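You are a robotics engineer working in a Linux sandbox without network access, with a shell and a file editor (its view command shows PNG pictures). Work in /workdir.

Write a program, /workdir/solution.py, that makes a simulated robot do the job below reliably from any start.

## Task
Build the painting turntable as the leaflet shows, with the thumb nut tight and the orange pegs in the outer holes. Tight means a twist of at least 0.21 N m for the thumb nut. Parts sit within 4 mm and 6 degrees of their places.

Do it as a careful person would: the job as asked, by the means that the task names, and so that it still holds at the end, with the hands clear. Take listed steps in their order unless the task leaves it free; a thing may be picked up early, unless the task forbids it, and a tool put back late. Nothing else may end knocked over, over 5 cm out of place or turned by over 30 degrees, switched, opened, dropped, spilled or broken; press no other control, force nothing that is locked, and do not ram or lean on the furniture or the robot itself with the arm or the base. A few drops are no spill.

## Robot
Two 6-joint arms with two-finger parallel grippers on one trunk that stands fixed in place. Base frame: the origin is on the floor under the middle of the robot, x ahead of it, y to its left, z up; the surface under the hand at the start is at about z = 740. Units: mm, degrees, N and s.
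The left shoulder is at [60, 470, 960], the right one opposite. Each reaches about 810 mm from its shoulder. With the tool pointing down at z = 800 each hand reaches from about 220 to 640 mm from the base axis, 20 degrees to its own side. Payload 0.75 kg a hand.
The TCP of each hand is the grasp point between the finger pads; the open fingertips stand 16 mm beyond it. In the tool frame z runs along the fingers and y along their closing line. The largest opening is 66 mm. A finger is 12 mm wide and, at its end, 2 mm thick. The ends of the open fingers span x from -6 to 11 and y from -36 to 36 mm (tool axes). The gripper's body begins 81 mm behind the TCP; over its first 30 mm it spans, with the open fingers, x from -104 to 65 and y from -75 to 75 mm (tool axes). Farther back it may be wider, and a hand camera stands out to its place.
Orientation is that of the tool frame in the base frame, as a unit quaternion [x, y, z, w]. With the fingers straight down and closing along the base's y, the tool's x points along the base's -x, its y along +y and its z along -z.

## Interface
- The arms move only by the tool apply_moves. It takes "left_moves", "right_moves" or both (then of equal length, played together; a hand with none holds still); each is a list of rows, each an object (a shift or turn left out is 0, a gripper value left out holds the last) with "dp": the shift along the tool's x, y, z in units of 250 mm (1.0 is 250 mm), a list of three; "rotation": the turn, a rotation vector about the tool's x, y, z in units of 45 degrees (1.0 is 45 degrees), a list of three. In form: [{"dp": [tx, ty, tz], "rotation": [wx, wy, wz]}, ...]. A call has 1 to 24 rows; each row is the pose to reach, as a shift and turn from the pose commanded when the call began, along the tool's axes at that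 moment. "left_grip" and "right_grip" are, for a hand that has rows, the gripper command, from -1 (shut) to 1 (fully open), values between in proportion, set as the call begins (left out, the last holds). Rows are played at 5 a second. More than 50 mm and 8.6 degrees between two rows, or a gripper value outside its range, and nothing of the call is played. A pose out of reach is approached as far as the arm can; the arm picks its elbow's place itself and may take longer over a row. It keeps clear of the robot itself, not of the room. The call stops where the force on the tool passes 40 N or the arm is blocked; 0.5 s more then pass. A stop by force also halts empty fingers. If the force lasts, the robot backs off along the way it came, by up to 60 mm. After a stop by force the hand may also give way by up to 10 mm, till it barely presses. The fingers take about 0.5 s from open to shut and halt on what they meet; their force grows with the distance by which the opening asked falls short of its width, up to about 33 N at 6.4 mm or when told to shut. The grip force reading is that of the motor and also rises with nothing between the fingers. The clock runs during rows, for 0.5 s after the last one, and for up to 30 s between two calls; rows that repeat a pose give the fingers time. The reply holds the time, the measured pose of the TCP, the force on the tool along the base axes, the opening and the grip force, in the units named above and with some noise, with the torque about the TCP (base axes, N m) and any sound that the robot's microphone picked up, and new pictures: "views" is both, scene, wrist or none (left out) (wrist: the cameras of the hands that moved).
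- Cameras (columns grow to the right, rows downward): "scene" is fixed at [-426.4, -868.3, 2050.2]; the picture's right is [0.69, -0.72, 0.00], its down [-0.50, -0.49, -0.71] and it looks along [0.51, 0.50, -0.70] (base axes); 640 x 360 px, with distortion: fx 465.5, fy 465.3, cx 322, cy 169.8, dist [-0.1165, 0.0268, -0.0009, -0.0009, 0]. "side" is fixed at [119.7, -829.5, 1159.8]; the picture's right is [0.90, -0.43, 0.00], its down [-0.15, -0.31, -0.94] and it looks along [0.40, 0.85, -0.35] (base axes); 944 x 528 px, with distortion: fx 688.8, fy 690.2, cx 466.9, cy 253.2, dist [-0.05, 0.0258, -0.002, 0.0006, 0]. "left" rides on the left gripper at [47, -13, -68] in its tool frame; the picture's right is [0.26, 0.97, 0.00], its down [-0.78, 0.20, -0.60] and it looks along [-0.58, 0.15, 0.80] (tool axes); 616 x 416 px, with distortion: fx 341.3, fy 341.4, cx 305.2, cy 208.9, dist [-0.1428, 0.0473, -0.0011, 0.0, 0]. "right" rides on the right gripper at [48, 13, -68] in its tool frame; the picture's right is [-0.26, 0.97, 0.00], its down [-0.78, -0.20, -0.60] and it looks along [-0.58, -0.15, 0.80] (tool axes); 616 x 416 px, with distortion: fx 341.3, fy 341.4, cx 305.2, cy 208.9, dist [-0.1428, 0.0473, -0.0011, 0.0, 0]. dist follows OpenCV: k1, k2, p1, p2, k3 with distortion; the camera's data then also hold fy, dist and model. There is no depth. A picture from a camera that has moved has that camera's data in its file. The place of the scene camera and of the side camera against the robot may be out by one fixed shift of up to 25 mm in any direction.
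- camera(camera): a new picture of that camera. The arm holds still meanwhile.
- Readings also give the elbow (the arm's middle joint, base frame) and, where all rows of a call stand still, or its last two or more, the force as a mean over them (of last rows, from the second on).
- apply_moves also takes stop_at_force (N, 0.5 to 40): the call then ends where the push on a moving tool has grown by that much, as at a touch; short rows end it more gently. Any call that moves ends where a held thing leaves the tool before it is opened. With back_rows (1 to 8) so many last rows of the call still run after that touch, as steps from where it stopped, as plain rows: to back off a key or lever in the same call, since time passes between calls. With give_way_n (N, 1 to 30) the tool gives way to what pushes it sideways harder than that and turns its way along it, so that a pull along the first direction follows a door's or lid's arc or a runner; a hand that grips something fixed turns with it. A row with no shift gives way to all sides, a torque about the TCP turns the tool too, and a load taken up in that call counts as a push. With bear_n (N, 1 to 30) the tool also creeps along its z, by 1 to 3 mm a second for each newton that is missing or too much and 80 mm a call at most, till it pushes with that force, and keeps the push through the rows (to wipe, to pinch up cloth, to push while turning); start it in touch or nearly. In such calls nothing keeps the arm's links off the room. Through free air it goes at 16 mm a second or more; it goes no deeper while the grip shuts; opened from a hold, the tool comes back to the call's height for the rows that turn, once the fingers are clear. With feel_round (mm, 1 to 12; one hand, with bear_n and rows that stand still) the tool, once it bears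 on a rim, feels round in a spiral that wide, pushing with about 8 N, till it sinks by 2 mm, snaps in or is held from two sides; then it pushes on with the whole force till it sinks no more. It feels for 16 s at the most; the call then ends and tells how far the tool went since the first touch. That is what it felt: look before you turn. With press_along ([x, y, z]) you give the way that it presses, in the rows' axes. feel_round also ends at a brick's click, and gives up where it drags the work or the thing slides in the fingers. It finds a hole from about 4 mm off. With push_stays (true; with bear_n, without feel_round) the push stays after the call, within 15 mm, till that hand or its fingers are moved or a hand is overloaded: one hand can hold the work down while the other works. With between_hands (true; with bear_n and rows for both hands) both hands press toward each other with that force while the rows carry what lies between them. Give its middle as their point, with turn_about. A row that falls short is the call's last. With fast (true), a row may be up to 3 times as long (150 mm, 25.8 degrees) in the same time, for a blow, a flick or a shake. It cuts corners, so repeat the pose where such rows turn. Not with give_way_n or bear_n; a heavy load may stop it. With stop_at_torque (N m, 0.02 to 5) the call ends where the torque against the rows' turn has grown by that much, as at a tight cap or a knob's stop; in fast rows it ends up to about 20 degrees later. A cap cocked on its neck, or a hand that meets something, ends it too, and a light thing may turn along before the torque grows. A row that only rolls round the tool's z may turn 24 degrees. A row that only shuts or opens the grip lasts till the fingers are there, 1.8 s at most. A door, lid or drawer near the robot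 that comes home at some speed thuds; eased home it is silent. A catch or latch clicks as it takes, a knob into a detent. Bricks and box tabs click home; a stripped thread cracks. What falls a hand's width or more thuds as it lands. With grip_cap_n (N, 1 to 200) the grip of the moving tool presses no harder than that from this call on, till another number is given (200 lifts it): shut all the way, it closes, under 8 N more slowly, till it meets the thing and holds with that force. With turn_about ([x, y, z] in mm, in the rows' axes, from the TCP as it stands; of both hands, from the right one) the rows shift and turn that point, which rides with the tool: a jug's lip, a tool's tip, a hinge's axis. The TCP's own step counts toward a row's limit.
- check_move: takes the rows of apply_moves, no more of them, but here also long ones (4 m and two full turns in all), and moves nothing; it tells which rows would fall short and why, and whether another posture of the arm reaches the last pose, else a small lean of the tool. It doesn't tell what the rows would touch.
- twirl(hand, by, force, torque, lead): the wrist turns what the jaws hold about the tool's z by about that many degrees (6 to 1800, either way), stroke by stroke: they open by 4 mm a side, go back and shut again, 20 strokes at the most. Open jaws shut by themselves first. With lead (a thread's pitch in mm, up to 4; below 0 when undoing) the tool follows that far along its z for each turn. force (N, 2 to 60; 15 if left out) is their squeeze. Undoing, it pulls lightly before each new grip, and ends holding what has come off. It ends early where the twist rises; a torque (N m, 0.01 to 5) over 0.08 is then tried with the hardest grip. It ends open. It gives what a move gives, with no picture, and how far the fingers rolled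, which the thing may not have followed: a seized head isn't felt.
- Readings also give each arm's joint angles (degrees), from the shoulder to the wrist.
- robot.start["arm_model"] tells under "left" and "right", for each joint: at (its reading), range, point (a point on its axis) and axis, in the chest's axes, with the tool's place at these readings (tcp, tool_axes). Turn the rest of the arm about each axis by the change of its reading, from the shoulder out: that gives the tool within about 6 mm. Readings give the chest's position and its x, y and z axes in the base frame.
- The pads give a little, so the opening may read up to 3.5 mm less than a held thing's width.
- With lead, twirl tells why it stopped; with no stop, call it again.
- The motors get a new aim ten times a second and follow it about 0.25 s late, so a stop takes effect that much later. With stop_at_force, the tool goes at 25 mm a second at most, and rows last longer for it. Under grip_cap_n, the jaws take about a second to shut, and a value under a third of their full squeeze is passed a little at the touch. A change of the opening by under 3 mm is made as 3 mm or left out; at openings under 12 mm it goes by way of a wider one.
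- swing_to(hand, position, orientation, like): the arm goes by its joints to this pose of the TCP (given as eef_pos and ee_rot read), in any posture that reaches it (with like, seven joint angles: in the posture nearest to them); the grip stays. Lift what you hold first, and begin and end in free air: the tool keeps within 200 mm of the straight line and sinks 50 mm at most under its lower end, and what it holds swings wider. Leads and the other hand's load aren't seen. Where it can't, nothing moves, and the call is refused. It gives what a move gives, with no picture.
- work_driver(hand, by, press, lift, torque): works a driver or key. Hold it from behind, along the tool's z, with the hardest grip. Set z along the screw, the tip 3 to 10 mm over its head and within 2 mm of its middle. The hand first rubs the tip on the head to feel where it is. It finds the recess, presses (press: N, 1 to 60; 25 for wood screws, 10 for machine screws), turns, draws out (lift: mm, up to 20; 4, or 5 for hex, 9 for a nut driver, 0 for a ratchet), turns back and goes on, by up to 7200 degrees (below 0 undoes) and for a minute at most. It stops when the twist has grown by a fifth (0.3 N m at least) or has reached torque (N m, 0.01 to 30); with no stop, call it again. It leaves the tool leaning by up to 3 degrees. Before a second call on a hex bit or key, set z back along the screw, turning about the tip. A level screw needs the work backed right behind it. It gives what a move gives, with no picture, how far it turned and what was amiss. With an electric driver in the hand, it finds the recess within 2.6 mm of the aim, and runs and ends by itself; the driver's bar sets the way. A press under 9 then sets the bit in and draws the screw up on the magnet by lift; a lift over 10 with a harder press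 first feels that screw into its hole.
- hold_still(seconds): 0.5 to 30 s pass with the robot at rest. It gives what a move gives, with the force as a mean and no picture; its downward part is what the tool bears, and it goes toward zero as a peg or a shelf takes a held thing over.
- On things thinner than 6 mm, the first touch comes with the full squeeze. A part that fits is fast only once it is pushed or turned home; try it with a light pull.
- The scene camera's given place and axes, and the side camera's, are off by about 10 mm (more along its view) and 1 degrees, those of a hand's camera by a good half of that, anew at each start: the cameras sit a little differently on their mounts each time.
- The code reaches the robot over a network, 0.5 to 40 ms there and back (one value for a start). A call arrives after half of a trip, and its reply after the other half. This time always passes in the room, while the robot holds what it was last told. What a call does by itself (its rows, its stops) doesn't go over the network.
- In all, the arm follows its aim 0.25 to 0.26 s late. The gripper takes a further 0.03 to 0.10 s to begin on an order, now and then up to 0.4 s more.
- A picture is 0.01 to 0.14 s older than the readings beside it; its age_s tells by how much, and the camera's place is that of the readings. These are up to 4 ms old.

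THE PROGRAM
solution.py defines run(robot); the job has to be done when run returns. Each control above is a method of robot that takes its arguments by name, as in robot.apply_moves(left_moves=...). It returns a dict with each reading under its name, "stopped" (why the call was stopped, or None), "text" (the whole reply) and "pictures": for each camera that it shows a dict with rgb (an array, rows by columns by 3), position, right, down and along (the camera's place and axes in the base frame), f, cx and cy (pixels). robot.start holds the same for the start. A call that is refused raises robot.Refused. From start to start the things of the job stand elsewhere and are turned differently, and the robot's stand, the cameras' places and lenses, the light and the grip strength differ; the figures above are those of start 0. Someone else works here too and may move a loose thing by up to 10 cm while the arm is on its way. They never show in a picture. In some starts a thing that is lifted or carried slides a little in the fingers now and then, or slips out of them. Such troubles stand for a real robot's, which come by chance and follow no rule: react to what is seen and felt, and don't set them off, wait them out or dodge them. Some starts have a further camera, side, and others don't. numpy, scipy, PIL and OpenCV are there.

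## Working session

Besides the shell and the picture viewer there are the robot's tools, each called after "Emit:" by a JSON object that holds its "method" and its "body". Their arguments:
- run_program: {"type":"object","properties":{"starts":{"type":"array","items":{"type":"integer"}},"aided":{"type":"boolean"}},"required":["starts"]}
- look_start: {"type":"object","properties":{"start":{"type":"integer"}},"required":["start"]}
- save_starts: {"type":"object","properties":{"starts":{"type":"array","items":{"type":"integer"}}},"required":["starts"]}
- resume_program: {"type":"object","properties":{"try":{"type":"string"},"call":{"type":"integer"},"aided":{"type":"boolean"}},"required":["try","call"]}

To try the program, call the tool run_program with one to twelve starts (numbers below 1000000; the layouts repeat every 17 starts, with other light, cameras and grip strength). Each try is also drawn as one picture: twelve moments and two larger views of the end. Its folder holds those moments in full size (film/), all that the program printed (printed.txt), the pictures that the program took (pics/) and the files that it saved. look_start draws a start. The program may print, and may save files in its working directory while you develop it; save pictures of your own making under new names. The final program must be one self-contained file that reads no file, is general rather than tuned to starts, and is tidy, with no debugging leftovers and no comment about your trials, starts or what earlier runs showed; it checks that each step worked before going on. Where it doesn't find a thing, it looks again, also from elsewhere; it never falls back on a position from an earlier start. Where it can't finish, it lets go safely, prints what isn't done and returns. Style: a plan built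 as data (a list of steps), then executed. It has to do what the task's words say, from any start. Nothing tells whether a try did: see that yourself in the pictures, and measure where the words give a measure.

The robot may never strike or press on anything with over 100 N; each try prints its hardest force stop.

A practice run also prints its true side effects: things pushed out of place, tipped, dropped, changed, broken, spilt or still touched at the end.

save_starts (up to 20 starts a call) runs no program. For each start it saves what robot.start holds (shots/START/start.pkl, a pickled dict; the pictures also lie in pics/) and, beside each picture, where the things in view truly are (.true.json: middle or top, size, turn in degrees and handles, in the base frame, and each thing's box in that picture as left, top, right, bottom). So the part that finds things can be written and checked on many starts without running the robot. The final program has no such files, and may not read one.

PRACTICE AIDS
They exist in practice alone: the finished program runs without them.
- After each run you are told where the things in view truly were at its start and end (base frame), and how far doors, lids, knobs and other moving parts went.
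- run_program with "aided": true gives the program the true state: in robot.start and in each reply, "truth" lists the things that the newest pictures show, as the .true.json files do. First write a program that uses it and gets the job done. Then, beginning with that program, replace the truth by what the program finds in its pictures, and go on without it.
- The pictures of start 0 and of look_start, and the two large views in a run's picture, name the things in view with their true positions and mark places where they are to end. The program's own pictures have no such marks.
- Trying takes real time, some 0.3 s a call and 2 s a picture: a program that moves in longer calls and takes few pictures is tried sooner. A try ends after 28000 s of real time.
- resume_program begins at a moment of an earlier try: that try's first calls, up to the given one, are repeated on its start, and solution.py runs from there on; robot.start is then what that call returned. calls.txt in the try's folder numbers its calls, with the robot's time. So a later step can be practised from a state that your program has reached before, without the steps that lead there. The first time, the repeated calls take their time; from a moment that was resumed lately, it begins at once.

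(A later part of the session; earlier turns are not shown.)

```bash
cd /workdir && cat src/c_shapes.py src/d_picture.py
```

```text
# ---------------------------------------------------------------- shapes

MOST_FACES = 18
FAR = 30.0


def solid(corners):
    """The face planes of a convex body, padded to one length."""
    planes = np.unique(ConvexHull(corners).equations.round(5), axis=0)
    return planes[np.arange(MOST_FACES) % len(planes)]


def cuboid(xs, ys, zs):
    return np.array(list(itertools.product(xs, ys, zs)), float)


def ring(radius, z, count, x=0.0, y=0.0):
    angles = np.arange(count) * 2 * np.pi / count
    return np.c_[x + radius * np.cos(angles), y + radius * np.sin(angles), np.full(count, z)]


def distance_to(solids, points):
    """For each point, about how far it lies outside the nearest of the solids."""
    return (solids[..., :3] @ points.T + solids[..., 3:]).max(1).min(0)


class Shape:
    """A rigid thing: convex solids, edges that a camera sees, and coloured spots."""

    def __init__(self, name, colour=None, spacing=2.0):
        self.name, self.colour, self.spacing = name, colour, spacing
        self.solids = np.zeros((0, MOST_FACES, 4))
        self.skin = np.zeros((0, 3))
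        self.edges = np.zeros((0, 7))
        self.spots = np.zeros((0, 3))
        self.drums = []

    def body(self, corners):
        self.solids = np.r_[self.solids, [solid(corners)]]
        self.skin = np.r_[self.skin, corners]

    def samples(self, a, b, weight):
        a, b = np.array(a, float), np.array(b, float)
        count = max(1, round(norm(b - a) / self.spacing))
        points = a + (b - a) * (np.arange(count)[:, None] + 0.5) / count
        return np.c_[points, np.tile(np.r_[unit(b - a), weight], (count, 1))]

    def line(self, a, b, weight=1.0):
        self.edges = np.r_[self.edges, self.samples(a, b, weight)]

    def loop(self, corners, weight=1.0):
        for a, b in zip(corners, np.roll(corners, -1, 0)):
            self.line(a, b, weight)

    def rectangle(self, xs, ys, z, weight=1.0):
        self.loop(cuboid(xs, ys, [z])[[0, 1, 3, 2]], weight)

    def circle(self, radius, z, x=0.0, y=0.0, weight=1.0):
        count = max(10, round(2 * np.pi * radius / self.spacing))
        tangents = np.cross(UP, ring(1, 0, count))
        self.edges = np.r_[self.edges, np.c_[ring(radius, z, count, x, y), tangents,
                                             np.full(count, weight)]]

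    def block(self, xs, ys, zs, top=1.0, sides=0.5, bottom=0.5):
        self.body(cuboid(xs, ys, zs))
        self.rectangle(xs, ys, zs[1], top)
        self.rectangle(xs, ys, zs[0], bottom)
        for x, y in itertools.product(xs, ys):
            self.line((x, y, zs[0]), (x, y, zs[1]), sides)

    def drum(self, radius, zs, top=1.0, sides=1.0, bottom=1.0):
        self.body(np.r_[ring(radius, zs[0], 16), ring(radius, zs[1], 16)])
        self.circle(radius, zs[1], weight=top)
        self.circle(radius, zs[0], weight=bottom)
        self.drums.append((radius, zs, sides))

    def paint(self, *points):
        self.spots = np.vstack([self.spots, *points])

    def join(self, other, pose):
        self.solids = np.r_[self.solids, other.solids_at(pose)]
        self.skin = np.r_[self.skin, put(pose, other.skin)]
        points, directions, weights = np.split(other.edges, [3, 6], 1)
        self.edges = np.r_[self.edges, np.c_[put(pose, points), directions @ pose[:3, :3].T, weights]]

    def outline(self, eye):
        """The edge samples as seen from the eye: point, direction and weight."""
        edges = [self.edges]
        for radius, zs, weight in self.drums:
            if norm(eye[:2]) > 1.5 * radius:
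                half = np.degrees(np.arccos(radius / norm(eye[:2])))
                for angle in bearing_of(eye) + np.array([half, -half]):
                    ends = put(turn('z', angle), cuboid([radius], [0], zs))
                    edges.append(self.samples(*ends, weight))
        edges = np.vstack(edges)
        return edges[edges[:, 6] > 0]

    @property
    def size(self):
        return np.ptp(self.skin[:, :2], axis=0).max()

    def solids_at(self, pose):
        return self.solids @ inv(pose)

    def points_at(self, pose):
        return put(pose, np.r_[self.skin, self.edges[:, :3]])

    def gap_to(self, points):
        """How near these points, given in its own axes, come to it; FAR at the most."""
        near = np.all((points > self.skin.min(0) - FAR) & (points < self.skin.max(0) + FAR), axis=1)
        return min(distance_to(self.solids, points[near]).min(), FAR) if near.any() else FAR


BASE_HEIGHT, SOCKETS, PIN_HEIGHT = 28.0, 100.0, 29.0
BEARING_HEIGHT, HUB_BODY, HUB_HEIGHT = 9.0, 26.0, 48.0
ARM_HEIGHT, OUTER_HOLE = 12.0, 72.0
PEG_PIN, PEG_COLLAR, PEG_HEIGHT = 10.0, 16.0, 33.0
NUT_HEIGHT = 16.0
POST_HEIGHT = 96.0
PANEL_HALF, PANEL_HEIGHT = 94.0, 80.0
STRIP_HEIGHT = 17.0


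def base_shape():
    """Its origin is the middle of the top face; the other parts' is at the bottom."""
    shape = Shape('base', 'grey', 5.0)
    shape.block((-120, 120), (-120, 120), (-BASE_HEIGHT, 0), sides=0, bottom=0.2)
    for x, y in itertools.product((-SOCKETS, SOCKETS), repeat=2):
        shape.rectangle((x - 12, x + 12), (y - 12, y + 12), 0)
    shape.spacing = 2.0
    shape.drum(4.9, (0, PIN_HEIGHT - 3), top=0, bottom=0.5)
    return shape


def bearing_shape():
    shape = Shape('bearing', 'red')
    shape.drum(15, (0, 9), top=0.5, sides=0.2, bottom=0.2)
    shape.circle(12.5, 9)
    shape.circle(8, 9)
    shape.paint(ring(10.3, 9, 20))
    return shape


def hub_shape():
    shape = Shape('hub', 'grey', 2.5)
    shape.drum(29, (0, HUB_BODY), sides=0.2, bottom=0.2)
    shape.spacing = 2.0
    shape.drum(4, (HUB_BODY, HUB_HEIGHT), top=0.3, sides=0.7, bottom=0.5)
    for x, y in itertools.product((-16, 16), repeat=2):
        shape.block((x - 4, x + 4), (y - 4, y + 4), (HUB_BODY, HUB_BODY + 8), 0.6, 0.6, 0.6)
    shape.paint(ring(26, HUB_BODY, 20), ring(12, HUB_BODY, 8))
    return shape


def cross_arm_shape():
    """With its notch up."""
    shape = Shape('cross arm', 'wood', 3.0)
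    for sign in (-1, 1):
        xs = sorted((sign * 11.3, sign * 85))
        shape.block(xs, (-11, 11), (0, ARM_HEIGHT), top=0, sides=0.4, bottom=0)
        shape.line((sign * 11.3, -11, ARM_HEIGHT), (sign * 11.3, 11, ARM_HEIGHT), 0.6)
        for z in (0, ARM_HEIGHT):
            shape.line((sign * 85, -11, z), (sign * 85, 11, z))
            for x, radius in itertools.product((46, OUTER_HOLE), (3.2, 4.6)):
                sunk = (4.6 - radius) * (1 if z == 0 else -1)
                shape.circle(radius, z + sunk, sign * x, weight=0.5)
            shape.paint(cuboid(sign * np.array([18, 28, 36, 55, 63, 81]), (-7, 7), [z]))
        shape.line((-85, sign * 11, 0), (85, sign * 11, 0))
        for y in (-11, 11):
            shape.line((xs[0], y, ARM_HEIGHT), (xs[1], y, ARM_HEIGHT))
    shape.block((-11.3, 11.3), (-11, 11), (0, 6), top=0.4, sides=0, bottom=0)
    shape.circle(4.6, 0)
    shape.circle(4.6, 6, weight=0.6)
    return shape


def nut_shape():
    shape = Shape('thumb nut', 'black')
    rims = [put(turn('z', 15), ring(16, z, 12)) for z in (0, NUT_HEIGHT)]
    shape.body(np.vstack(rims))
    shape.drums.append((15.8, (0, NUT_HEIGHT), 0.5))
    for rim, weight in zip(rims, (0.5, 1.0)):
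        shape.loop(rim, weight)
        shape.circle(4.2, rim[0, 2], weight=0.7)
    shape.paint(ring(11, NUT_HEIGHT, 14), ring(11, 0, 14), ring(15.5, NUT_HEIGHT / 2, 12))
    return shape


def peg_shape():
    shape = Shape('peg', 'orange', 1.5)
    shape.drum(2.9, (0, PEG_PIN), top=0, sides=0.7, bottom=0.3)
    shape.drum(9, (PEG_PIN, PEG_COLLAR), top=0.7)
    shape.drum(6.5, (PEG_COLLAR, PEG_HEIGHT), bottom=0.3)
    shape.paint(ring(4, PEG_HEIGHT, 6), ring(9, 13, 10), ring(7.7, PEG_COLLAR, 8),
                ring(6.5, 21, 8), ring(6.5, 29, 8))
    return shape


def strip_shape():
    shape = Shape('peg strip', 'wood', 4.0)
    shape.block((-95, 95), (-20, 20), (0, STRIP_HEIGHT))
    for x in (-67.5, -22.5, 22.5, 67.5):
        shape.circle(3.6, STRIP_HEIGHT, x, weight=0.5)
    shape.paint(cuboid(np.linspace(-88, 88, 9), (-15, 15), [STRIP_HEIGHT]))
    return shape


def post_shape():
    shape = Shape('post', 'grey', 1.8)
    shape.body(cuboid((-10, 10), (-10, 10), (0, POST_HEIGHT)))
    side = [(10, -10, 0), (10, -2.4, 0), (5, -2.4, 0), (5, 2.4, 0), (10, 2.4, 0)]
    section = np.vstack([put(turn('z', angle), side) for angle in (0, 90, 180, 270)])
    shape.loop(section + UP * POST_HEIGHT)
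    shape.loop(section, 0.6)
    shape.spacing = 5.0
    for x, y, _ in section[np.abs(section).max(1) > 9]:
        shape.line((x, y, 0), (x, y, POST_HEIGHT), 0.7)
    shape.paint(*[cuboid((-r, r), (-r, r), (0, POST_HEIGHT)) for r in (2, 5, 8)])
    return shape


def panel_shape():
    shape = Shape('panel', 'blue', 4.0)
    half = np.array([(PANEL_HALF - 4, 0, 0), (PANEL_HALF, 0, 4), (PANEL_HALF, 0, PANEL_HEIGHT - 4),
                     (PANEL_HALF - 4, 0, PANEL_HEIGHT)])
    faces = [np.r_[half, half[::-1] * (-1, 1, 1)] + (0, y, 0) for y in (-1.5, 1.5)]
    shape.body(np.vstack(faces))
    for face in faces:
        for a, b, weight in zip(face, np.roll(face, -1, 0), (1, 0.7, 1, 1, 1, 0.7, 1, 0.3)):
            shape.line(a, b, weight)
    shape.spacing = 1.5
    for a, b in zip(*faces):
        shape.line(a, b)
    shape.paint(cuboid(np.linspace(-88, 88, 9), (-1.5, 1.5), (20, 50, 75)))
    return shape


def leaflet_shape():
    """Its origin is the middle of the sheet's lower edge."""
    shape = Shape('leaflet', 'grey', 8.0)
    foot, top = cuboid([0], (-210, 210), [0]), cuboid([148.5], (210, -210), [257.2])
    shape.loop(np.r_[foot, top])
    shape.body(np.r_[foot, top, top * (1, 1, 0)])
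    return shape


def block_shape(name, xs, ys, zs, spacing):
    shape = Shape(name, spacing=spacing)
    shape.block(xs, ys, zs)
    return shape


def finger_pieces(width, side):
    """The corners of the convex pieces of one finger, in the tool's axes."""
    sections = [((-2.5, 7.5), (-0.2, 1.3), 15.8), ((-10, 11.9), (1.8, 10.4), -5),
                ((-21, 18), (4.5, 23.5), -34), ((-30, 28), (6, 30), -50),
                ((-22, 22), (6, 30), -76)]
    slices = [cuboid(xs, side * (np.array(ys) + width / 2), [z]) for xs, ys, z in sections]
    return [np.r_[a, b] for a, b in zip(slices, slices[1:])]


def fingertips_shape(width):
    shape = Shape('fingertips', spacing=1.2)
    for side in (-1, 1):
        outline = np.array([(-13.4, 2.9, -15), (-2.4, -0.2, 15.8), (7.5, -0.2, 15.8),
                            (7.5, 1.2, 15.8), (11.7, 10.3, -5)])
        outline[:, 1] = side * (outline[:, 1] + width / 2)
        for a, b, weight in zip(outline, outline[1:], (0.3, 2.0, 0.0, 0.6)):
            shape.line(a, b, weight)
    return shape


@lru_cache(None)
def hand_shape(width):
    """The fingers, the rail, both camera housings and the wrist."""
    shape = Shape('hand', spacing=7.0)
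    pieces = finger_pieces(width, -1) + finger_pieces(width, 1)
    pieces += [cuboid((-24, 24), (-77, 77), (-100, -76)), cuboid((20, 65), (-24, 24), (-95, -72)),
               cuboid((-118, -40), (-26, 26), (-140, -97)), cuboid((-40, 40), (-40, 40), (-230, -100))]
    for corners in pieces:
        shape.body(corners)
        for i, j in itertools.combinations(range(8), 2):
            if i ^ j in (1, 2, 4):
                shape.line(corners[i], corners[j])
    return shape


BASE, BEARING, HUB, CROSS_ARM = base_shape(), bearing_shape(), hub_shape(), cross_arm_shape()
NUT, PEG, STRIP, POST, PANEL = nut_shape(), peg_shape(), strip_shape(), post_shape(), panel_shape()
LEAFLET = leaflet_shape()
RACK = block_shape('rack', (-72, 72), (-73, 73), (0, 28), 12.0)
STAND = block_shape('robot stand', (-300, 178), (-700, 700), (0, 98), 500.0)
NO_SOLIDS = np.zeros((0, MOST_FACES, 4))


# ---------------------------------------------------------------- pictures

COLOUR_MIX = np.array([[0.33, 0.34, 0.33], [0.8, -0.8, 0.0], [0.0, -0.6, 0.6]], np.float32)

# The ranges of log(red / green), log(blue / green) and brightness, against the base's white.
COLOURS = {
    'red': ((0.6, 9), (-0.45, 0.3), (0.2, 9)),
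    'orange': ((0.5, 9), (-9, -0.4), (0.15, 9)),
    'wood': ((0.05, 0.58), (-9, -0.17), (0.2, 9)),
    'grey': ((-0.1, 0.12), (-0.08, 0.2), (0.2, 9)),
    'black': ((-0.16, 0.3), (-0.3, 0.4), (-1, 0.33)),
    'blue': ((-9, -0.05), (0.18, 9), (0.0, 9)),
}


def camera_pose(picture):
    u, _, v = np.linalg.svd(np.array([picture['right'], picture['down'], picture['along']]).T)
    pose = shift(*picture['position'])
    pose[:3, :3] = u @ v
    return pose


def sample(image, pixels):
    """The image at these pixels, given as rows by columns by 2; 0 outside it."""
    pixels = np.asarray(pixels, np.float32)
    return cv2.remap(image, pixels[..., 0], pixels[..., 1], cv2.INTER_LINEAR)


def cover(mask, pixels):
    """Clears the convex patch of a mask that these pixels span."""
    cv2.fillConvexPoly(mask, cv2.convexHull(np.clip(pixels, -9999, 9999).round().astype(np.int32)), 0)


class Picture:
    """A picture of a hand camera, with the arm's state when it was taken."""

    def __init__(self, arm):
        data = arm.reply['pictures'][arm.side]
        self.arm, self.joints, self.width = arm, arm.joints.copy(), arm.width
        self.rgb = np.ascontiguousarray(data['rgb'])
        self.focal = np.array([data['f'], data.get('fy', data['f'])])
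        self.centre = np.array([data['cx'], data['cy']])
        self.distortion = data.get('dist', np.zeros(5))
        self.place()

    def place(self, hide_fingers=True):
        """Sets the camera's pose and the fingers' mask from the calibration."""
        self.tool = self.arm.pose_at(self.joints)
        self.pose = self.tool @ self.arm.mount
        Picture.grain.cache_clear()
        free = np.ones(self.rgb.shape[:2], np.uint8)
        if hide_fingers:
            for side in (-1, 1):
                for corners in finger_pieces(self.width, side)[:3]:
                    cover(free, self.project(put(self.tool, corners), reach=1.1))
        self.free = cv2.erode(free, np.ones((5, 5)), borderValue=0)

    def project(self, points, reach=2.0):
        local = (points - at(self.pose)) @ self.pose[:3, :3]
        flat = local[..., :2] / np.maximum(local[..., 2:], 3.0)
        x, y = flat[..., 0], flat[..., 1]
        k1, k2, p1, p2, _ = self.distortion
        r = np.minimum(x * x + y * y, reach)
        skew = np.stack([2 * p1 * x * y + p2 * (r + 2 * x * x),
                         2 * p2 * x * y + p1 * (r + 2 * y * y)], -1)
        flat = flat * (1 + k1 * r + k2 * r * r)[..., None] + skew * (r < reach)[..., None]
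        return flat * self.focal + self.centre

    def scale(self, point):
        """Pixels to the mm at this point."""
        return self.focal[0] / max(norm(point - at(self.pose)), 30.0)

    def in_view(self, points):
        return sample(self.free, self.project(points)[None])[0] > 0

    def unblocked(self, points, solids):
        """Whether the camera's ray to each point misses all the solids."""
        if not len(solids):
            return np.ones(len(points), bool)
        eye = at(self.pose)
        outside = (solids[..., :3] @ eye + solids[..., 3] + 0.3)[..., None]
        slope = solids[..., :3] @ (points - eye).T
        share = -outside / np.where(np.abs(slope) < 1e-9, 1e-9, slope)
        enters = np.where(slope < 0, share, 0).max(1)
        leaves = np.where(slope >= 0, share, 1).min(1)
        return ~(enters < np.minimum(leaves, 1)).any(0)

    @lru_cache(6)
    def mixed(self):
        return cv2.GaussianBlur(self.rgb.astype(np.float32) @ COLOUR_MIX.T, (0, 0), 0.6)

    @lru_cache(16)
    def grain(self, blur):
        """How clear an edge is at each pixel, times (cos, sin) of twice its direction."""
        if blur:
            return cv2.GaussianBlur(self.grain(0), (0, 0), blur) * np.float32(0.8 + 0.4 * blur)
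        level = 8 * (self.mixed()[..., :1] + 25)
        gx, gy = cv2.Sobel(self.mixed(), -1, 1, 0) / level, cv2.Sobel(self.mixed(), -1, 0, 1) / level
        total = np.ones(3, np.float32)
        xx, yy, xy = (gx * gx) @ total, (gy * gy) @ total, (gx * gy) @ total
        return np.dstack([xx - yy, 2 * xy]) * (self.free / (xx + yy + 0.05 ** 2))[..., None]

    @lru_cache(24)
    def colour(self, name):
        """How well each pixel has the named colour, from 0 to 1."""
        smooth = cv2.GaussianBlur(self.rgb, (0, 0), 0.8)
        red, green, blue = cv2.split(smooth / self.arm.white.astype(np.float32) + 0.02)
        measures = np.log(red / green), np.log(blue / green), np.maximum(np.maximum(red, green), blue)
        share = self.free.astype(np.float32)
        for values, (low, high), soft in zip(measures, COLOURS[name], (0.08, 0.08, 0.1)):
            share *= np.clip(0.5 + np.minimum(values - low, high - values) / soft, 0, 1)
        if name == 'grey':
            share[smooth.min(2) > 235] = 1
        return share

    def edge_near(self, pixels, normals, reach):
        """How far along each normal the best edge lies, and whether there is one."""
        steps = np.arange(-reach - 1.5, reach + 1.6, 0.5)
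        lines = pixels[:, None] + steps[:, None] * normals[:, None]
        along = normals[:, None, ::-1] * (1, -1)
        profile = sum(sample(self.mixed(), lines + k * along) for k in (-1, 0, 1)) / 3
        change = norm(profile[:, 4:] - profile[:, :-4], axis=2)
        clear = (change / (profile[:, 2:-2, 0] + 25))[:, 1:-1]
        before, here, after = change[:, :-2], change[:, 1:-1], change[:, 2:]
        peak = (here >= before) & (here > after) & (here > 5) & (clear > 0.06)
        peak &= sample(self.free, lines[:, 3:-3]) > 0
        steps = steps[3:-3]
        merit = peak * np.sqrt(np.minimum(clear, 0.6)) * np.exp(-(steps / reach) ** 2)
        best = np.arange(len(pixels)), merit.argmax(1)
        bend = np.minimum(before[best] - 2 * here[best] + after[best], -1e-6)
        return steps[best[1]] + 0.25 * (before[best] - after[best]) / bend, merit[best] > 0


class Sight:
    """What one picture can show of a shape at a pose, and how that shifts with the pose."""

    def __init__(self, picture, shape, pose, others=NO_SOLIDS):
        self.picture, self.shape = picture, shape
        edges = shape.outline(put(inv(pose), at(picture.pose)))
        points = put(pose, np.r_[edges[:, :3], shape.spots])
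        seen = picture.unblocked(points, shape.solids_at(pose))
        self.whole = edges[seen[:len(edges)], 6].sum()
        seen &= picture.in_view(points)
        if seen.any():
            seen[seen] = picture.unblocked(points[seen], others)
        self.edges, self.spots = edges[seen[:len(edges)]], shape.spots[seen[len(edges):]]
        self.weights = self.edges[:, 6]

    def trace(self, points, pose, pivot):
        """The points' pixels, and their change with a small step in the pivot's axes."""
        points = put(pose, points)
        moved = self.picture.project(points + 0.1 * np.r_[[[0, 0, 0]], pivot[:3, :3].T][:, None])
        slopes = (moved[1:] - moved[0]).transpose(1, 2, 0) / 0.1
        turns = np.radians(np.cross(put(inv(pivot), points)[:, None], slopes))
        return moved[0], np.concatenate([slopes, turns], 2)

    def trace_edges(self, pose, pivot):
        pixels, slopes = self.trace(self.edges[:, :3], pose, pivot)
        along = np.einsum('nij,nj->ni', slopes[..., :3], self.edges[:, 3:6] @ (inv(pivot) @ pose)[:3, :3].T)
        return pixels, unit(along[:, ::-1] * (1, -1)), slopes


@dataclass
class Fit:
    pose: np.ndarray
    match: float          # the share of the visible edges that were found where expected
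    seen: float           # the share of the edges that the best picture could show
    tint: float           # how well the spots have the shape's colour
    certainty: np.ndarray  # the information matrix of a step in the pivot's axes

    def good(self, match=0.5, seen=0.2, tint=0.4):
        return self.match >= match and self.seen >= seen and self.tint >= tint

    def sure(self, seen):
        """Enough for a thing that is expected there; glare may hide its colour."""
        return self.good(0.45, seen, 0.25) or self.good(0.6, seen, 0.0)


def grid(**halves):
    """Steps on a grid; each named axis has its half range and spacing."""
    axes = [spread(*halves[name]) if name in halves else [0.0]
            for name in ('x', 'y', 'z', 'rx', 'ry', 'rz')]
    return np.array(list(itertools.product(*axes)))


def seek(shape, poses, pictures, steps, fineness, others=NO_SOLIDS, pivot=None):
    """The best of the poses, each tried with all the small steps, and its score."""
    best = -np.inf, poses[0]
    for pose in poses:
        frame = shift(*at(pose)) if pivot is None else pivot
        lines, spots, weight, count = np.zeros(len(steps)), np.zeros(len(steps)), 15.0, 3.0
        for picture in pictures:
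            sight = Sight(picture, shape, pose, others)
            if len(sight.edges) < 5:
                continue
            blur = 2.0 ** np.clip(round(np.log2(0.6 * fineness * picture.scale(at(pose)))), 0, 3)
            pixels, normals, slopes = sight.trace_edges(pose, frame)
            wanted = np.c_[normals[:, 0] ** 2 - normals[:, 1] ** 2, 2 * normals.prod(1)]
            grain = sample(picture.grain(blur), pixels + np.tensordot(steps, slopes, (1, 2)))
            lines += np.minimum((grain * wanted).sum(2), 0.8) @ sight.weights
            weight += sight.weights.sum()
            if len(sight.spots):
                pixels, slopes = sight.trace(sight.spots, pose, frame)
                spots += sample(picture.colour(shape.colour),
                                pixels + np.tensordot(steps, slopes, (1, 2))).sum(1)
                count += len(pixels)
        scores = lines / weight + 0.5 * spots / count
        if scores.max() > best[0]:
            best = scores.max(), frame @ motion(steps[scores.argmax()]) @ inv(frame) @ pose
    return best[1], best[0]


def refine(views, pose, doubt, others=NO_SOLIDS, pivot=None, reach=2.0):
    """Draws a pose onto the edges in the views, which are pairs of picture and shape.

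    doubt is how far the pose may be out along and about the pivot's axes; reach is
    how far, in mm, the edges are first looked for.
    """
    pivot = shift(*at(pose)) if pivot is None else pivot
    prior, step, start = np.diag(1 / np.square(doubt)), np.zeros(6), pose
    for share in (1.0, 0.7, 0.5, 0.3, 0.0, 0.0):
        if share in (1.0, 0.3):
            sights = [Sight(picture, shape, pose, others) for picture, shape in views]
            sights = [sight for sight in sights if len(sight.edges) >= 5]
        if not sights:
            return Fit(start, 0.0, 0.0, 0.0, np.zeros((6, 6)))
        found = []
        for sight in sights:
            pixels, normals, slopes = sight.trace_edges(pose, pivot)
            span = round(max(2.0, share * reach * sight.picture.scale(at(pivot))))
            offsets, there = sight.picture.edge_near(pixels, normals, span)
            found.append(np.c_[np.einsum('ni,nij->nj', normals, slopes), offsets,
                               there * sight.weights, np.full(len(pixels), 0.4 * span)])
        rows, offsets, weights, width = np.split(np.vstack(found), [6, 7, 8], 1)
        change = np.zeros(6)
        for _ in range(4):
            misses = offsets - rows @ change[:, None]
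            weighted = rows * weights / (1 + (misses / width) ** 2) ** 2
            certainty = weighted.T @ rows
            change = np.linalg.solve(certainty + prior, weighted.T @ offsets[:, 0] - prior @ step)
        step += change
        pose = pivot @ motion(step) @ inv(pivot) @ start
    tints = [sample(s.picture.colour(s.shape.colour), s.picture.project(put(pose, s.spots))[None])[0]
             for s in sights if len(s.spots)]
    return Fit(pose, weights[np.abs(misses) < 1.2].sum() / sum(s.weights.sum() for s in sights),
               max(s.weights.sum() / s.whole for s in sights),
               np.concatenate(tints).mean() if tints else 1.0, certainty)
```

```bash
cd /workdir && cat src/e_calibration.py src/f_finding.py
```

```text
# ---------------------------------------------------------------- calibration

def carried(pose):
    """Takes a small step in a frame at this pose to the same step in the outer axes."""
    turned = pose[:3, :3]
    lever = np.radians(np.cross(at(pose), turned.T).T)
    return np.block([[turned, lever], [np.zeros((3, 3)), turned]])


class Calibration:
    """Finds each joint's offset and each camera's mount from the fingers and the base."""

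    JOINT_DOUBT = [1.2, 1.0, 1.0, 2.5, 2.5, 2.5]
    MOUNT_DOUBT = [7.0, 7.0, 7.0, 0.8, 0.8, 0.8]
    BASE_DOUBT = [60.0, 60.0, 2.0, 6.0]
    STRAY = np.array([0.35, 0.35, 0.35, 0.06, 0.06, 0.06])

    def __init__(self, arms):
        self.arms = arms
        self.given = [arm.mount.copy() for arm in arms]
        self.values = np.zeros(12 * len(arms))
        self.doubts = np.tile(self.JOINT_DOUBT + self.MOUNT_DOUBT, len(arms))
        self.places = []
        self.sightings = {}

    def new_place(self, pose):
        """The base stands somewhere else from now on."""
        self.places.append(shift(*pose[:2, 3], TABLE + BASE_HEIGHT) @ turn('z', yaw_of(pose)))
        self.values = np.r_[self.values, np.zeros(4)]
        self.doubts = np.r_[self.doubts, self.BASE_DOUBT]

    def base(self, place=-1, values=None):
        values = (self.values if values is None else values)[12 * len(self.arms):].reshape(-1, 4)
        return shift(*values[place, :3]) @ self.places[place] @ turn('z', values[place, 3])

    def note(self, key, picture, place, fit, stray):
        """Keeps where the camera was against the base (or the fingers: place None)."""
        to_camera = carried(inv(picture.pose) @ fit.pose)
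        spread_ = to_camera @ inv(fit.certainty + 1e-3 * np.eye(6)) @ to_camera.T
        weight = np.linalg.cholesky(inv(spread_ + np.diag(stray ** 2))).T
        self.sightings[key] = (self.arms.index(picture.arm), picture.joints, place,
                               inv(picture.pose) @ fit.pose, weight)

    def see_fingers(self, pictures):
        arm = pictures[0].arm
        for picture in pictures:
            picture.place(hide_fingers=False)
            picture.pose = arm.mount.copy()
        pose = np.eye(4)
        if arm.side not in self.sightings:
            shape, first = fingertips_shape(pictures[0].width), pictures[:1]
            for half, fineness in ((21.0, 1.5), (3.0, 0.5)):
                steps = grid(x=(half, fineness), y=(half, fineness))
                depths = [shift(z=z) @ pose for z in spread(half, 2 * fineness)]
                pose, _ = seek(shape, depths, first, steps, fineness, pivot=np.eye(4))
        views = [(picture, fingertips_shape(picture.width)) for picture in pictures]
        fit = refine(views, pose, [3, 3, 3, 1, 0.5, 1.5], pivot=pose, reach=1.5)
        if fit.match > 0.5:
            self.note(arm.side, pictures[0], None, fit, np.array([0.1, 0.1, 0.1, 0.05, 0.05, 0.05]))
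            self.solve()
        for picture in pictures:
            picture.place()
        return fit.match > 0.5

    def see_base(self, picture, swing):
        """Fits the base, which may seem to be out by this many degrees."""
        picture.place()
        pose = self.base()
        while swing > 0.5:
            fineness = max(swing / 12, 0.2)
            steps = grid(rx=(swing, fineness), ry=(swing, fineness))
            middle = shift(*at(pose))
            depths = [between(middle, shift(*at(picture.pose)), share) @ inv(middle) @ pose @ turn('z', yaw)
                      for share in spread(swing / 250, 0.02) for yaw in spread(swing / 2, 2.0)]
            pose, _ = seek(BASE, depths, [picture], steps, 5 * fineness, pivot=picture.pose)
            doubt = [10, 10, 10, swing / 2, swing / 2, swing / 2]
            pose = refine([(picture, BASE)], pose, doubt, pivot=pose, reach=10 * fineness).pose
            swing /= 4
        fit = refine([(picture, BASE)], pose, [5, 5, 5, 2, 2, 2], pivot=pose, reach=2.5)
        self.sightings.pop(tuple(picture.joints), None)
        if fit.good(0.6, 0.25):
            self.note(tuple(picture.joints), picture, len(self.places) - 1, fit, self.STRAY)
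            self.solve()
        return fit

    def agrees(self, picture):
        misses = dict(zip(self.sightings, self.misses(self.values)))
        return norm(misses.get(tuple(picture.joints), np.inf)) < 6.5

    def see_white(self, pictures):
        points = put(self.base(), cuboid(spread(75, 30), spread(75, 30), [0]))
        colours = [sample(picture.rgb, picture.project(points[picture.in_view(points)])[None])[0]
                   for picture in pictures if picture.in_view(points).any()]
        colours = np.vstack(colours).astype(float)
        colours = colours[colours.max(1) <= np.percentile(colours.max(1), 40)]
        pictures[0].arm.white = colours.mean(0) * 1.05

    def misses(self, values):
        result = []
        for index, joints, place, seen, weight in self.sightings.values():
            own = values[12 * index:12 * index + 12]
            camera = self.given[index] @ motion(own[6:])
            if place is not None:
                tool = self.arms[index].chain(joints + own[:6])[-1]
                camera = inv(self.base(place, values)) @ tool @ camera
            result.append(weight @ step_of(seen @ camera))
        return np.array(result)

    def solve(self):
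        for _ in range(2):
            misses = self.misses(self.values)
            slopes = np.stack([(self.misses(self.values + 0.01 * nudge) - misses) / 0.01
                               for nudge in np.eye(len(self.values))], 2)
            change = np.zeros(len(self.values))
            for tolerance in (1e6, 100, 30, 10, 4, 4):
                trust = 1 / (1 + np.square(misses + slopes @ change).mean(1) / tolerance)
                normal = np.einsum('n,nij,nik->jk', trust, slopes, slopes) + np.diag(self.doubts ** -2)
                pull = np.einsum('n,nij,ni->j', trust, slopes, misses) + self.values / self.doubts ** 2
                change = -np.linalg.solve(normal, pull)
            self.values = self.values + change
        for arm, given, own in zip(self.arms, self.given, np.split(self.values, [12, 24])):
            arm.offsets, arm.mount = own[:6], given @ motion(own[6:])


# ---------------------------------------------------------------- the parts

def turns(period, step):
    return [turn('z', angle) for angle in np.arange(0, period, step)]


@dataclass(eq=False)
class Kind:
    """How parts of one kind are found and held."""
    shape: Shape
    count: int
    side: str          # the arm on whose side they lie
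    top: float         # the height at which their colour shows from above
    patch: tuple       # the length and width of that patch
    stances: list      # the ways in which one may rest on the table under the patch
    alike: list = ()   # the turns after which it is the same
    width: float = 0   # between the fingers
    spots: list = ()   # where the fingertips may come down to, facing along y
    feet: tuple = ((0, 0, 0),)   # the points that must enter its seat


AS_IS = [np.eye(4)]
ROUND = turns(360, 15)
FLIPPED = shift(z=ARM_HEIGHT) @ turn('x', 180)
PEG_LYING = shift(z=8.9) @ turn('y', 98.5) @ shift(z=-PEG_HEIGHT / 2)

STRIPS = Kind(STRIP, 1, 'right', STRIP_HEIGHT, (190, 40), AS_IS)
CROSS_ARMS = Kind(CROSS_ARM, 2, 'right', ARM_HEIGHT, (170, 22), AS_IS + [FLIPPED],
                  turns(360, 180), 22, [side @ shift(-34, 0, 2.5) for side in AS_IS + [FLIPPED]])
HUBS = Kind(HUB, 1, 'right', HUB_BODY, (58, 58), turns(90, 10),
            turns(360, 90), 58, [yaw @ shift(z=10) for yaw in turns(90, 15)])
BEARINGS = Kind(BEARING, 1, 'right', 9, (25, 25), AS_IS, ROUND, 30, [shift(z=1.5)])
NUTS = Kind(NUT, 1, 'right', NUT_HEIGHT, (31, 31), turns(30, 10), turns(360, 30), 31, [shift(-2.4, 0, 4)])
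PEGS = Kind(PEG, 4, 'right', 20, (18, 18),
            AS_IS + [shift(z=7)] + [yaw @ PEG_LYING for yaw in turns(360, 20)],
            ROUND, 13, [shift(z=PEG_COLLAR + 4.5)])
PANELS = Kind(PANEL, 4, 'left', 8 + PANEL_HEIGHT, (188, 5), [shift(z=8)],
              turns(360, 180), 3, [shift(z=PANEL_HEIGHT - 22)], ((-92, 0, 0), (92, 0, 0)))
POSTS = Kind(POST, 4, 'left', POST_HEIGHT, (20, 20), turns(90, 10),
             turns(360, 90), 20, [shift(z=POST_HEIGHT - 25)])
KINDS = {kind.shape: kind for kind in (STRIPS, CROSS_ARMS, HUBS, BEARINGS, NUTS, PEGS, PANELS, POSTS)}
TURNING = (HUB, CROSS_ARM, NUT, PEG)


@dataclass(eq=False)
class Thing:
    shape: Shape
    pose: np.ndarray
    fitted: bool = False

    @property
    def kind(self):
        return KINDS[self.shape]

    @property
    def middle(self):
        return put(self.pose, (self.shape.skin.min(0) + self.shape.skin.max(0)) / 2)


class Bench:
    """What is known to stand on the table."""

    def __init__(self):
        self.base = Thing(BASE, shift(550, 0, TABLE + BASE_HEIGHT), fitted=True)
        self.things = [self.base, Thing(STAND, shift(z=TABLE))]

    def loose(self, shape):
        return [thing for thing in self.things if thing.shape is shape and not thing.fitted]

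    def fitted(self, shape):
        return [thing for thing in self.things if thing.shape is shape and thing.fitted]

    def move_base(self, pose):
        change = pose @ inv(self.base.pose)
        for thing in self.things:
            if thing.fitted:
                thing.pose = change @ thing.pose

    def spin(self, degrees):
        """The hub has turned, with all that it carries."""
        change = self.base.pose @ turn('z', degrees) @ inv(self.base.pose)
        for thing in self.turning():
            thing.pose = change @ thing.pose

    def turning(self):
        return [thing for shape in TURNING for thing in self.fitted(shape)]

    def cross(self):
        """The hub with all that it carries, as one thing."""
        frame, shape = self.fitted(HUB)[0].pose, Shape('cross', 'wood')
        for thing in self.turning():
            shape.join(thing.shape, inv(frame) @ thing.pose)
        return Thing(shape, frame)

    def solids(self, *without):
        """All that can hide a thing from a camera."""
        return np.vstack([NO_SOLIDS] + [thing.shape.solids_at(thing.pose) for thing in self.things
                                        if thing not in without and thing.shape not in (RACK, STAND)])

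    def clearance(self, shape, pose, without=()):
        """How near a shape at this pose comes to the things on the table."""
        gap = FAR
        for thing in self.things:
            if thing not in without:
                relative = inv(thing.pose) @ pose
                gap = min(gap, thing.shape.gap_to(shape.points_at(relative)),
                          shape.gap_to(thing.shape.points_at(inv(relative))))
        return gap


# ---------------------------------------------------------------- finding things

CELL = 2.0
AREAS = {'right': ((200, 840), (-560, 170)), 'left': ((200, 860), (90, 560))}


def patch_filter(patch, yaw):
    """Answers to a patch of this size and turn that stands out from its surroundings."""
    offsets = np.arange(-(patch[0] // 4) - 6, patch[0] // 4 + 7) * CELL
    x, y, _ = np.abs(put(turn('z', -yaw), cuboid(offsets, offsets, [0]))).T
    outside = np.hypot(x, y) - patch[0] / 2
    if patch[0] != patch[1]:
        outside = np.maximum(x - patch[0] / 2, y - patch[1] / 2)
    inner, rim = outside <= 0, (outside > 2) & (outside < 10)
    return np.float32(inner / inner.sum() - rim / rim.sum()).reshape(len(offsets), -1)


def candidates(kind, pictures, known):
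    """The likeliest places of a kind, from its colour as seen from above."""
    xs, ys = [np.arange(*span, CELL) for span in AREAS[kind.side]]
    points = np.dstack(np.meshgrid(xs, ys, [TABLE + kind.top], indexing='ij'))
    total, weight = 0.0, 0.05
    for picture in pictures:
        unexplained = np.ones_like(picture.free)
        for thing in known:
            if thing.shape.colour == kind.shape.colour and thing.shape is not kind.shape:
                cover(unexplained, picture.project(thing.shape.points_at(thing.pose)))
        pixels = picture.project(points)
        sharpness = (300 / norm(points - at(picture.pose), axis=2)) ** 4
        sharpness *= sample(cv2.erode(unexplained, np.ones((5, 5))), pixels)
        total = total + sharpness * sample(picture.colour(kind.shape.colour), pixels)
        weight = weight + sharpness * sample(picture.free, pixels)
    plan = np.float32(total / weight)
    yaws = [0] if kind.patch[0] == kind.patch[1] else np.arange(0, 180, min(4, kind.patch[1] / 2))
    best, best_yaw = np.full(plan.shape, -1.0), np.zeros(plan.shape)
    for yaw in yaws:
        answer = cv2.filter2D(plan, -1, patch_filter(kind.patch, yaw))
        best_yaw[answer > best] = yaw
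        best = np.maximum(best, answer)
    for _ in range(kind.count + 4):
        cell = np.unravel_index(best.argmax(), best.shape)
        if best[cell] < 0.1:
            return
        place = shift(*points[cell][:2], TABLE) @ turn('z', best_yaw[cell])
        local = np.abs(put(inv(place), points))
        best[(local[..., 0] < kind.patch[0] / 2 + 8) & (local[..., 1] < kind.patch[1] / 2 + 8)] = -1
        yield place


def best_views(shape, pose, pictures, others, count=4):
    def worth(picture):
        sight = Sight(picture, shape, pose, others)
        return sight.weights.sum() / max(sight.whole, 1) * picture.scale(at(pose))
    return sorted(pictures, key=worth, reverse=True)[:count]


RESTING = [3, 3, 1, 0.01, 0.01, 5]


def examine(shape, stances, pictures, others, half, swing=4.0, doubt=RESTING):
    """The best fit of a resting thing within half mm and swing degrees of one of the stances."""
    def steps(pose, half, swing, fineness):
        if shape in (BEARING, PEG) and abs(pose[2, 2]) > 0.9:
            swing = 0.0
        return grid(x=(half, fineness), y=(half, fineness), rz=(swing, 100 / shape.size * fineness))

    pictures = best_views(shape, stances[0], pictures, others)
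    rough = sorted((seek(shape, [pose], pictures, steps(pose, half, swing, 2.0), 2.0, others)
                    for pose in stances), key=lambda found: -found[1])
    fits = []
    for pose, score in rough[:3]:
        if score > 0.8 * rough[0][1] or not fits:
            pose, _ = seek(shape, [pose], pictures, steps(pose, 3, 500 / shape.size, 1.0), 1.0, others)
            fits.append(refine([(picture, shape) for picture in pictures], pose, doubt, others, reach=1.5))
    return max(fits, key=lambda fit: (fit.match + 0.3 * fit.tint) * min(1, fit.seen / 0.4))


def find(kind, pictures, bench):
    """Adds the missing parts of a kind to the bench; returns places that may hide more."""
    doubtful = []
    for place in candidates(kind, pictures, bench.things):
        known = [thing for thing in bench.things if thing.shape is kind.shape]
        if len(known) == kind.count:
            break
        spot = at(place) + UP * (kind.top - 2)
        if any(thing.shape.gap_to(put(inv(thing.pose), [spot])) < 6 for thing in known):
            continue
        others = bench.solids()
        stances = [place @ stance for stance in kind.stances]
        stances = [pose for pose in stances if distance_to(others, Thing(kind.shape, pose).middle[None]) > 0]
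        if stances:
            swing = 4.0 if kind.patch[0] != kind.patch[1] else 0.0
            fit = examine(kind.shape, stances, pictures, others, 8.0, swing)
            thing = Thing(kind.shape, fit.pose)
            note('  find', kind.shape.name, fit)  # dbg
            if fit.good(0.56, 0.3, 0.3) and all(norm(thing.middle - other.middle) > 14 for other in known):
                bench.things.append(thing)
            elif fit.tint > 0.3:
                doubtful.append((fit.match + 0.3 * fit.tint, spot))
    return [spot for _, spot in sorted(doubtful, key=lambda entry: -entry[0])]


def find_leaflet(pictures, bench):
    middle = shift(165, 0, 6 - BASE_HEIGHT) @ bench.base.pose
    pictures = best_views(LEAFLET, middle, pictures, bench.solids(), 6)
    pose, _ = seek(LEAFLET, [shift(y=y) @ middle for y in spread(100, 50)], pictures,
                   grid(x=(48, 4), y=(28, 4), rz=(9, 1.5)), 4.0, bench.solids())
    return refine([(picture, LEAFLET) for picture in pictures], pose, [5, 5, 1, 0.01, 1, 3],
                  bench.solids(), reach=5.0)
```

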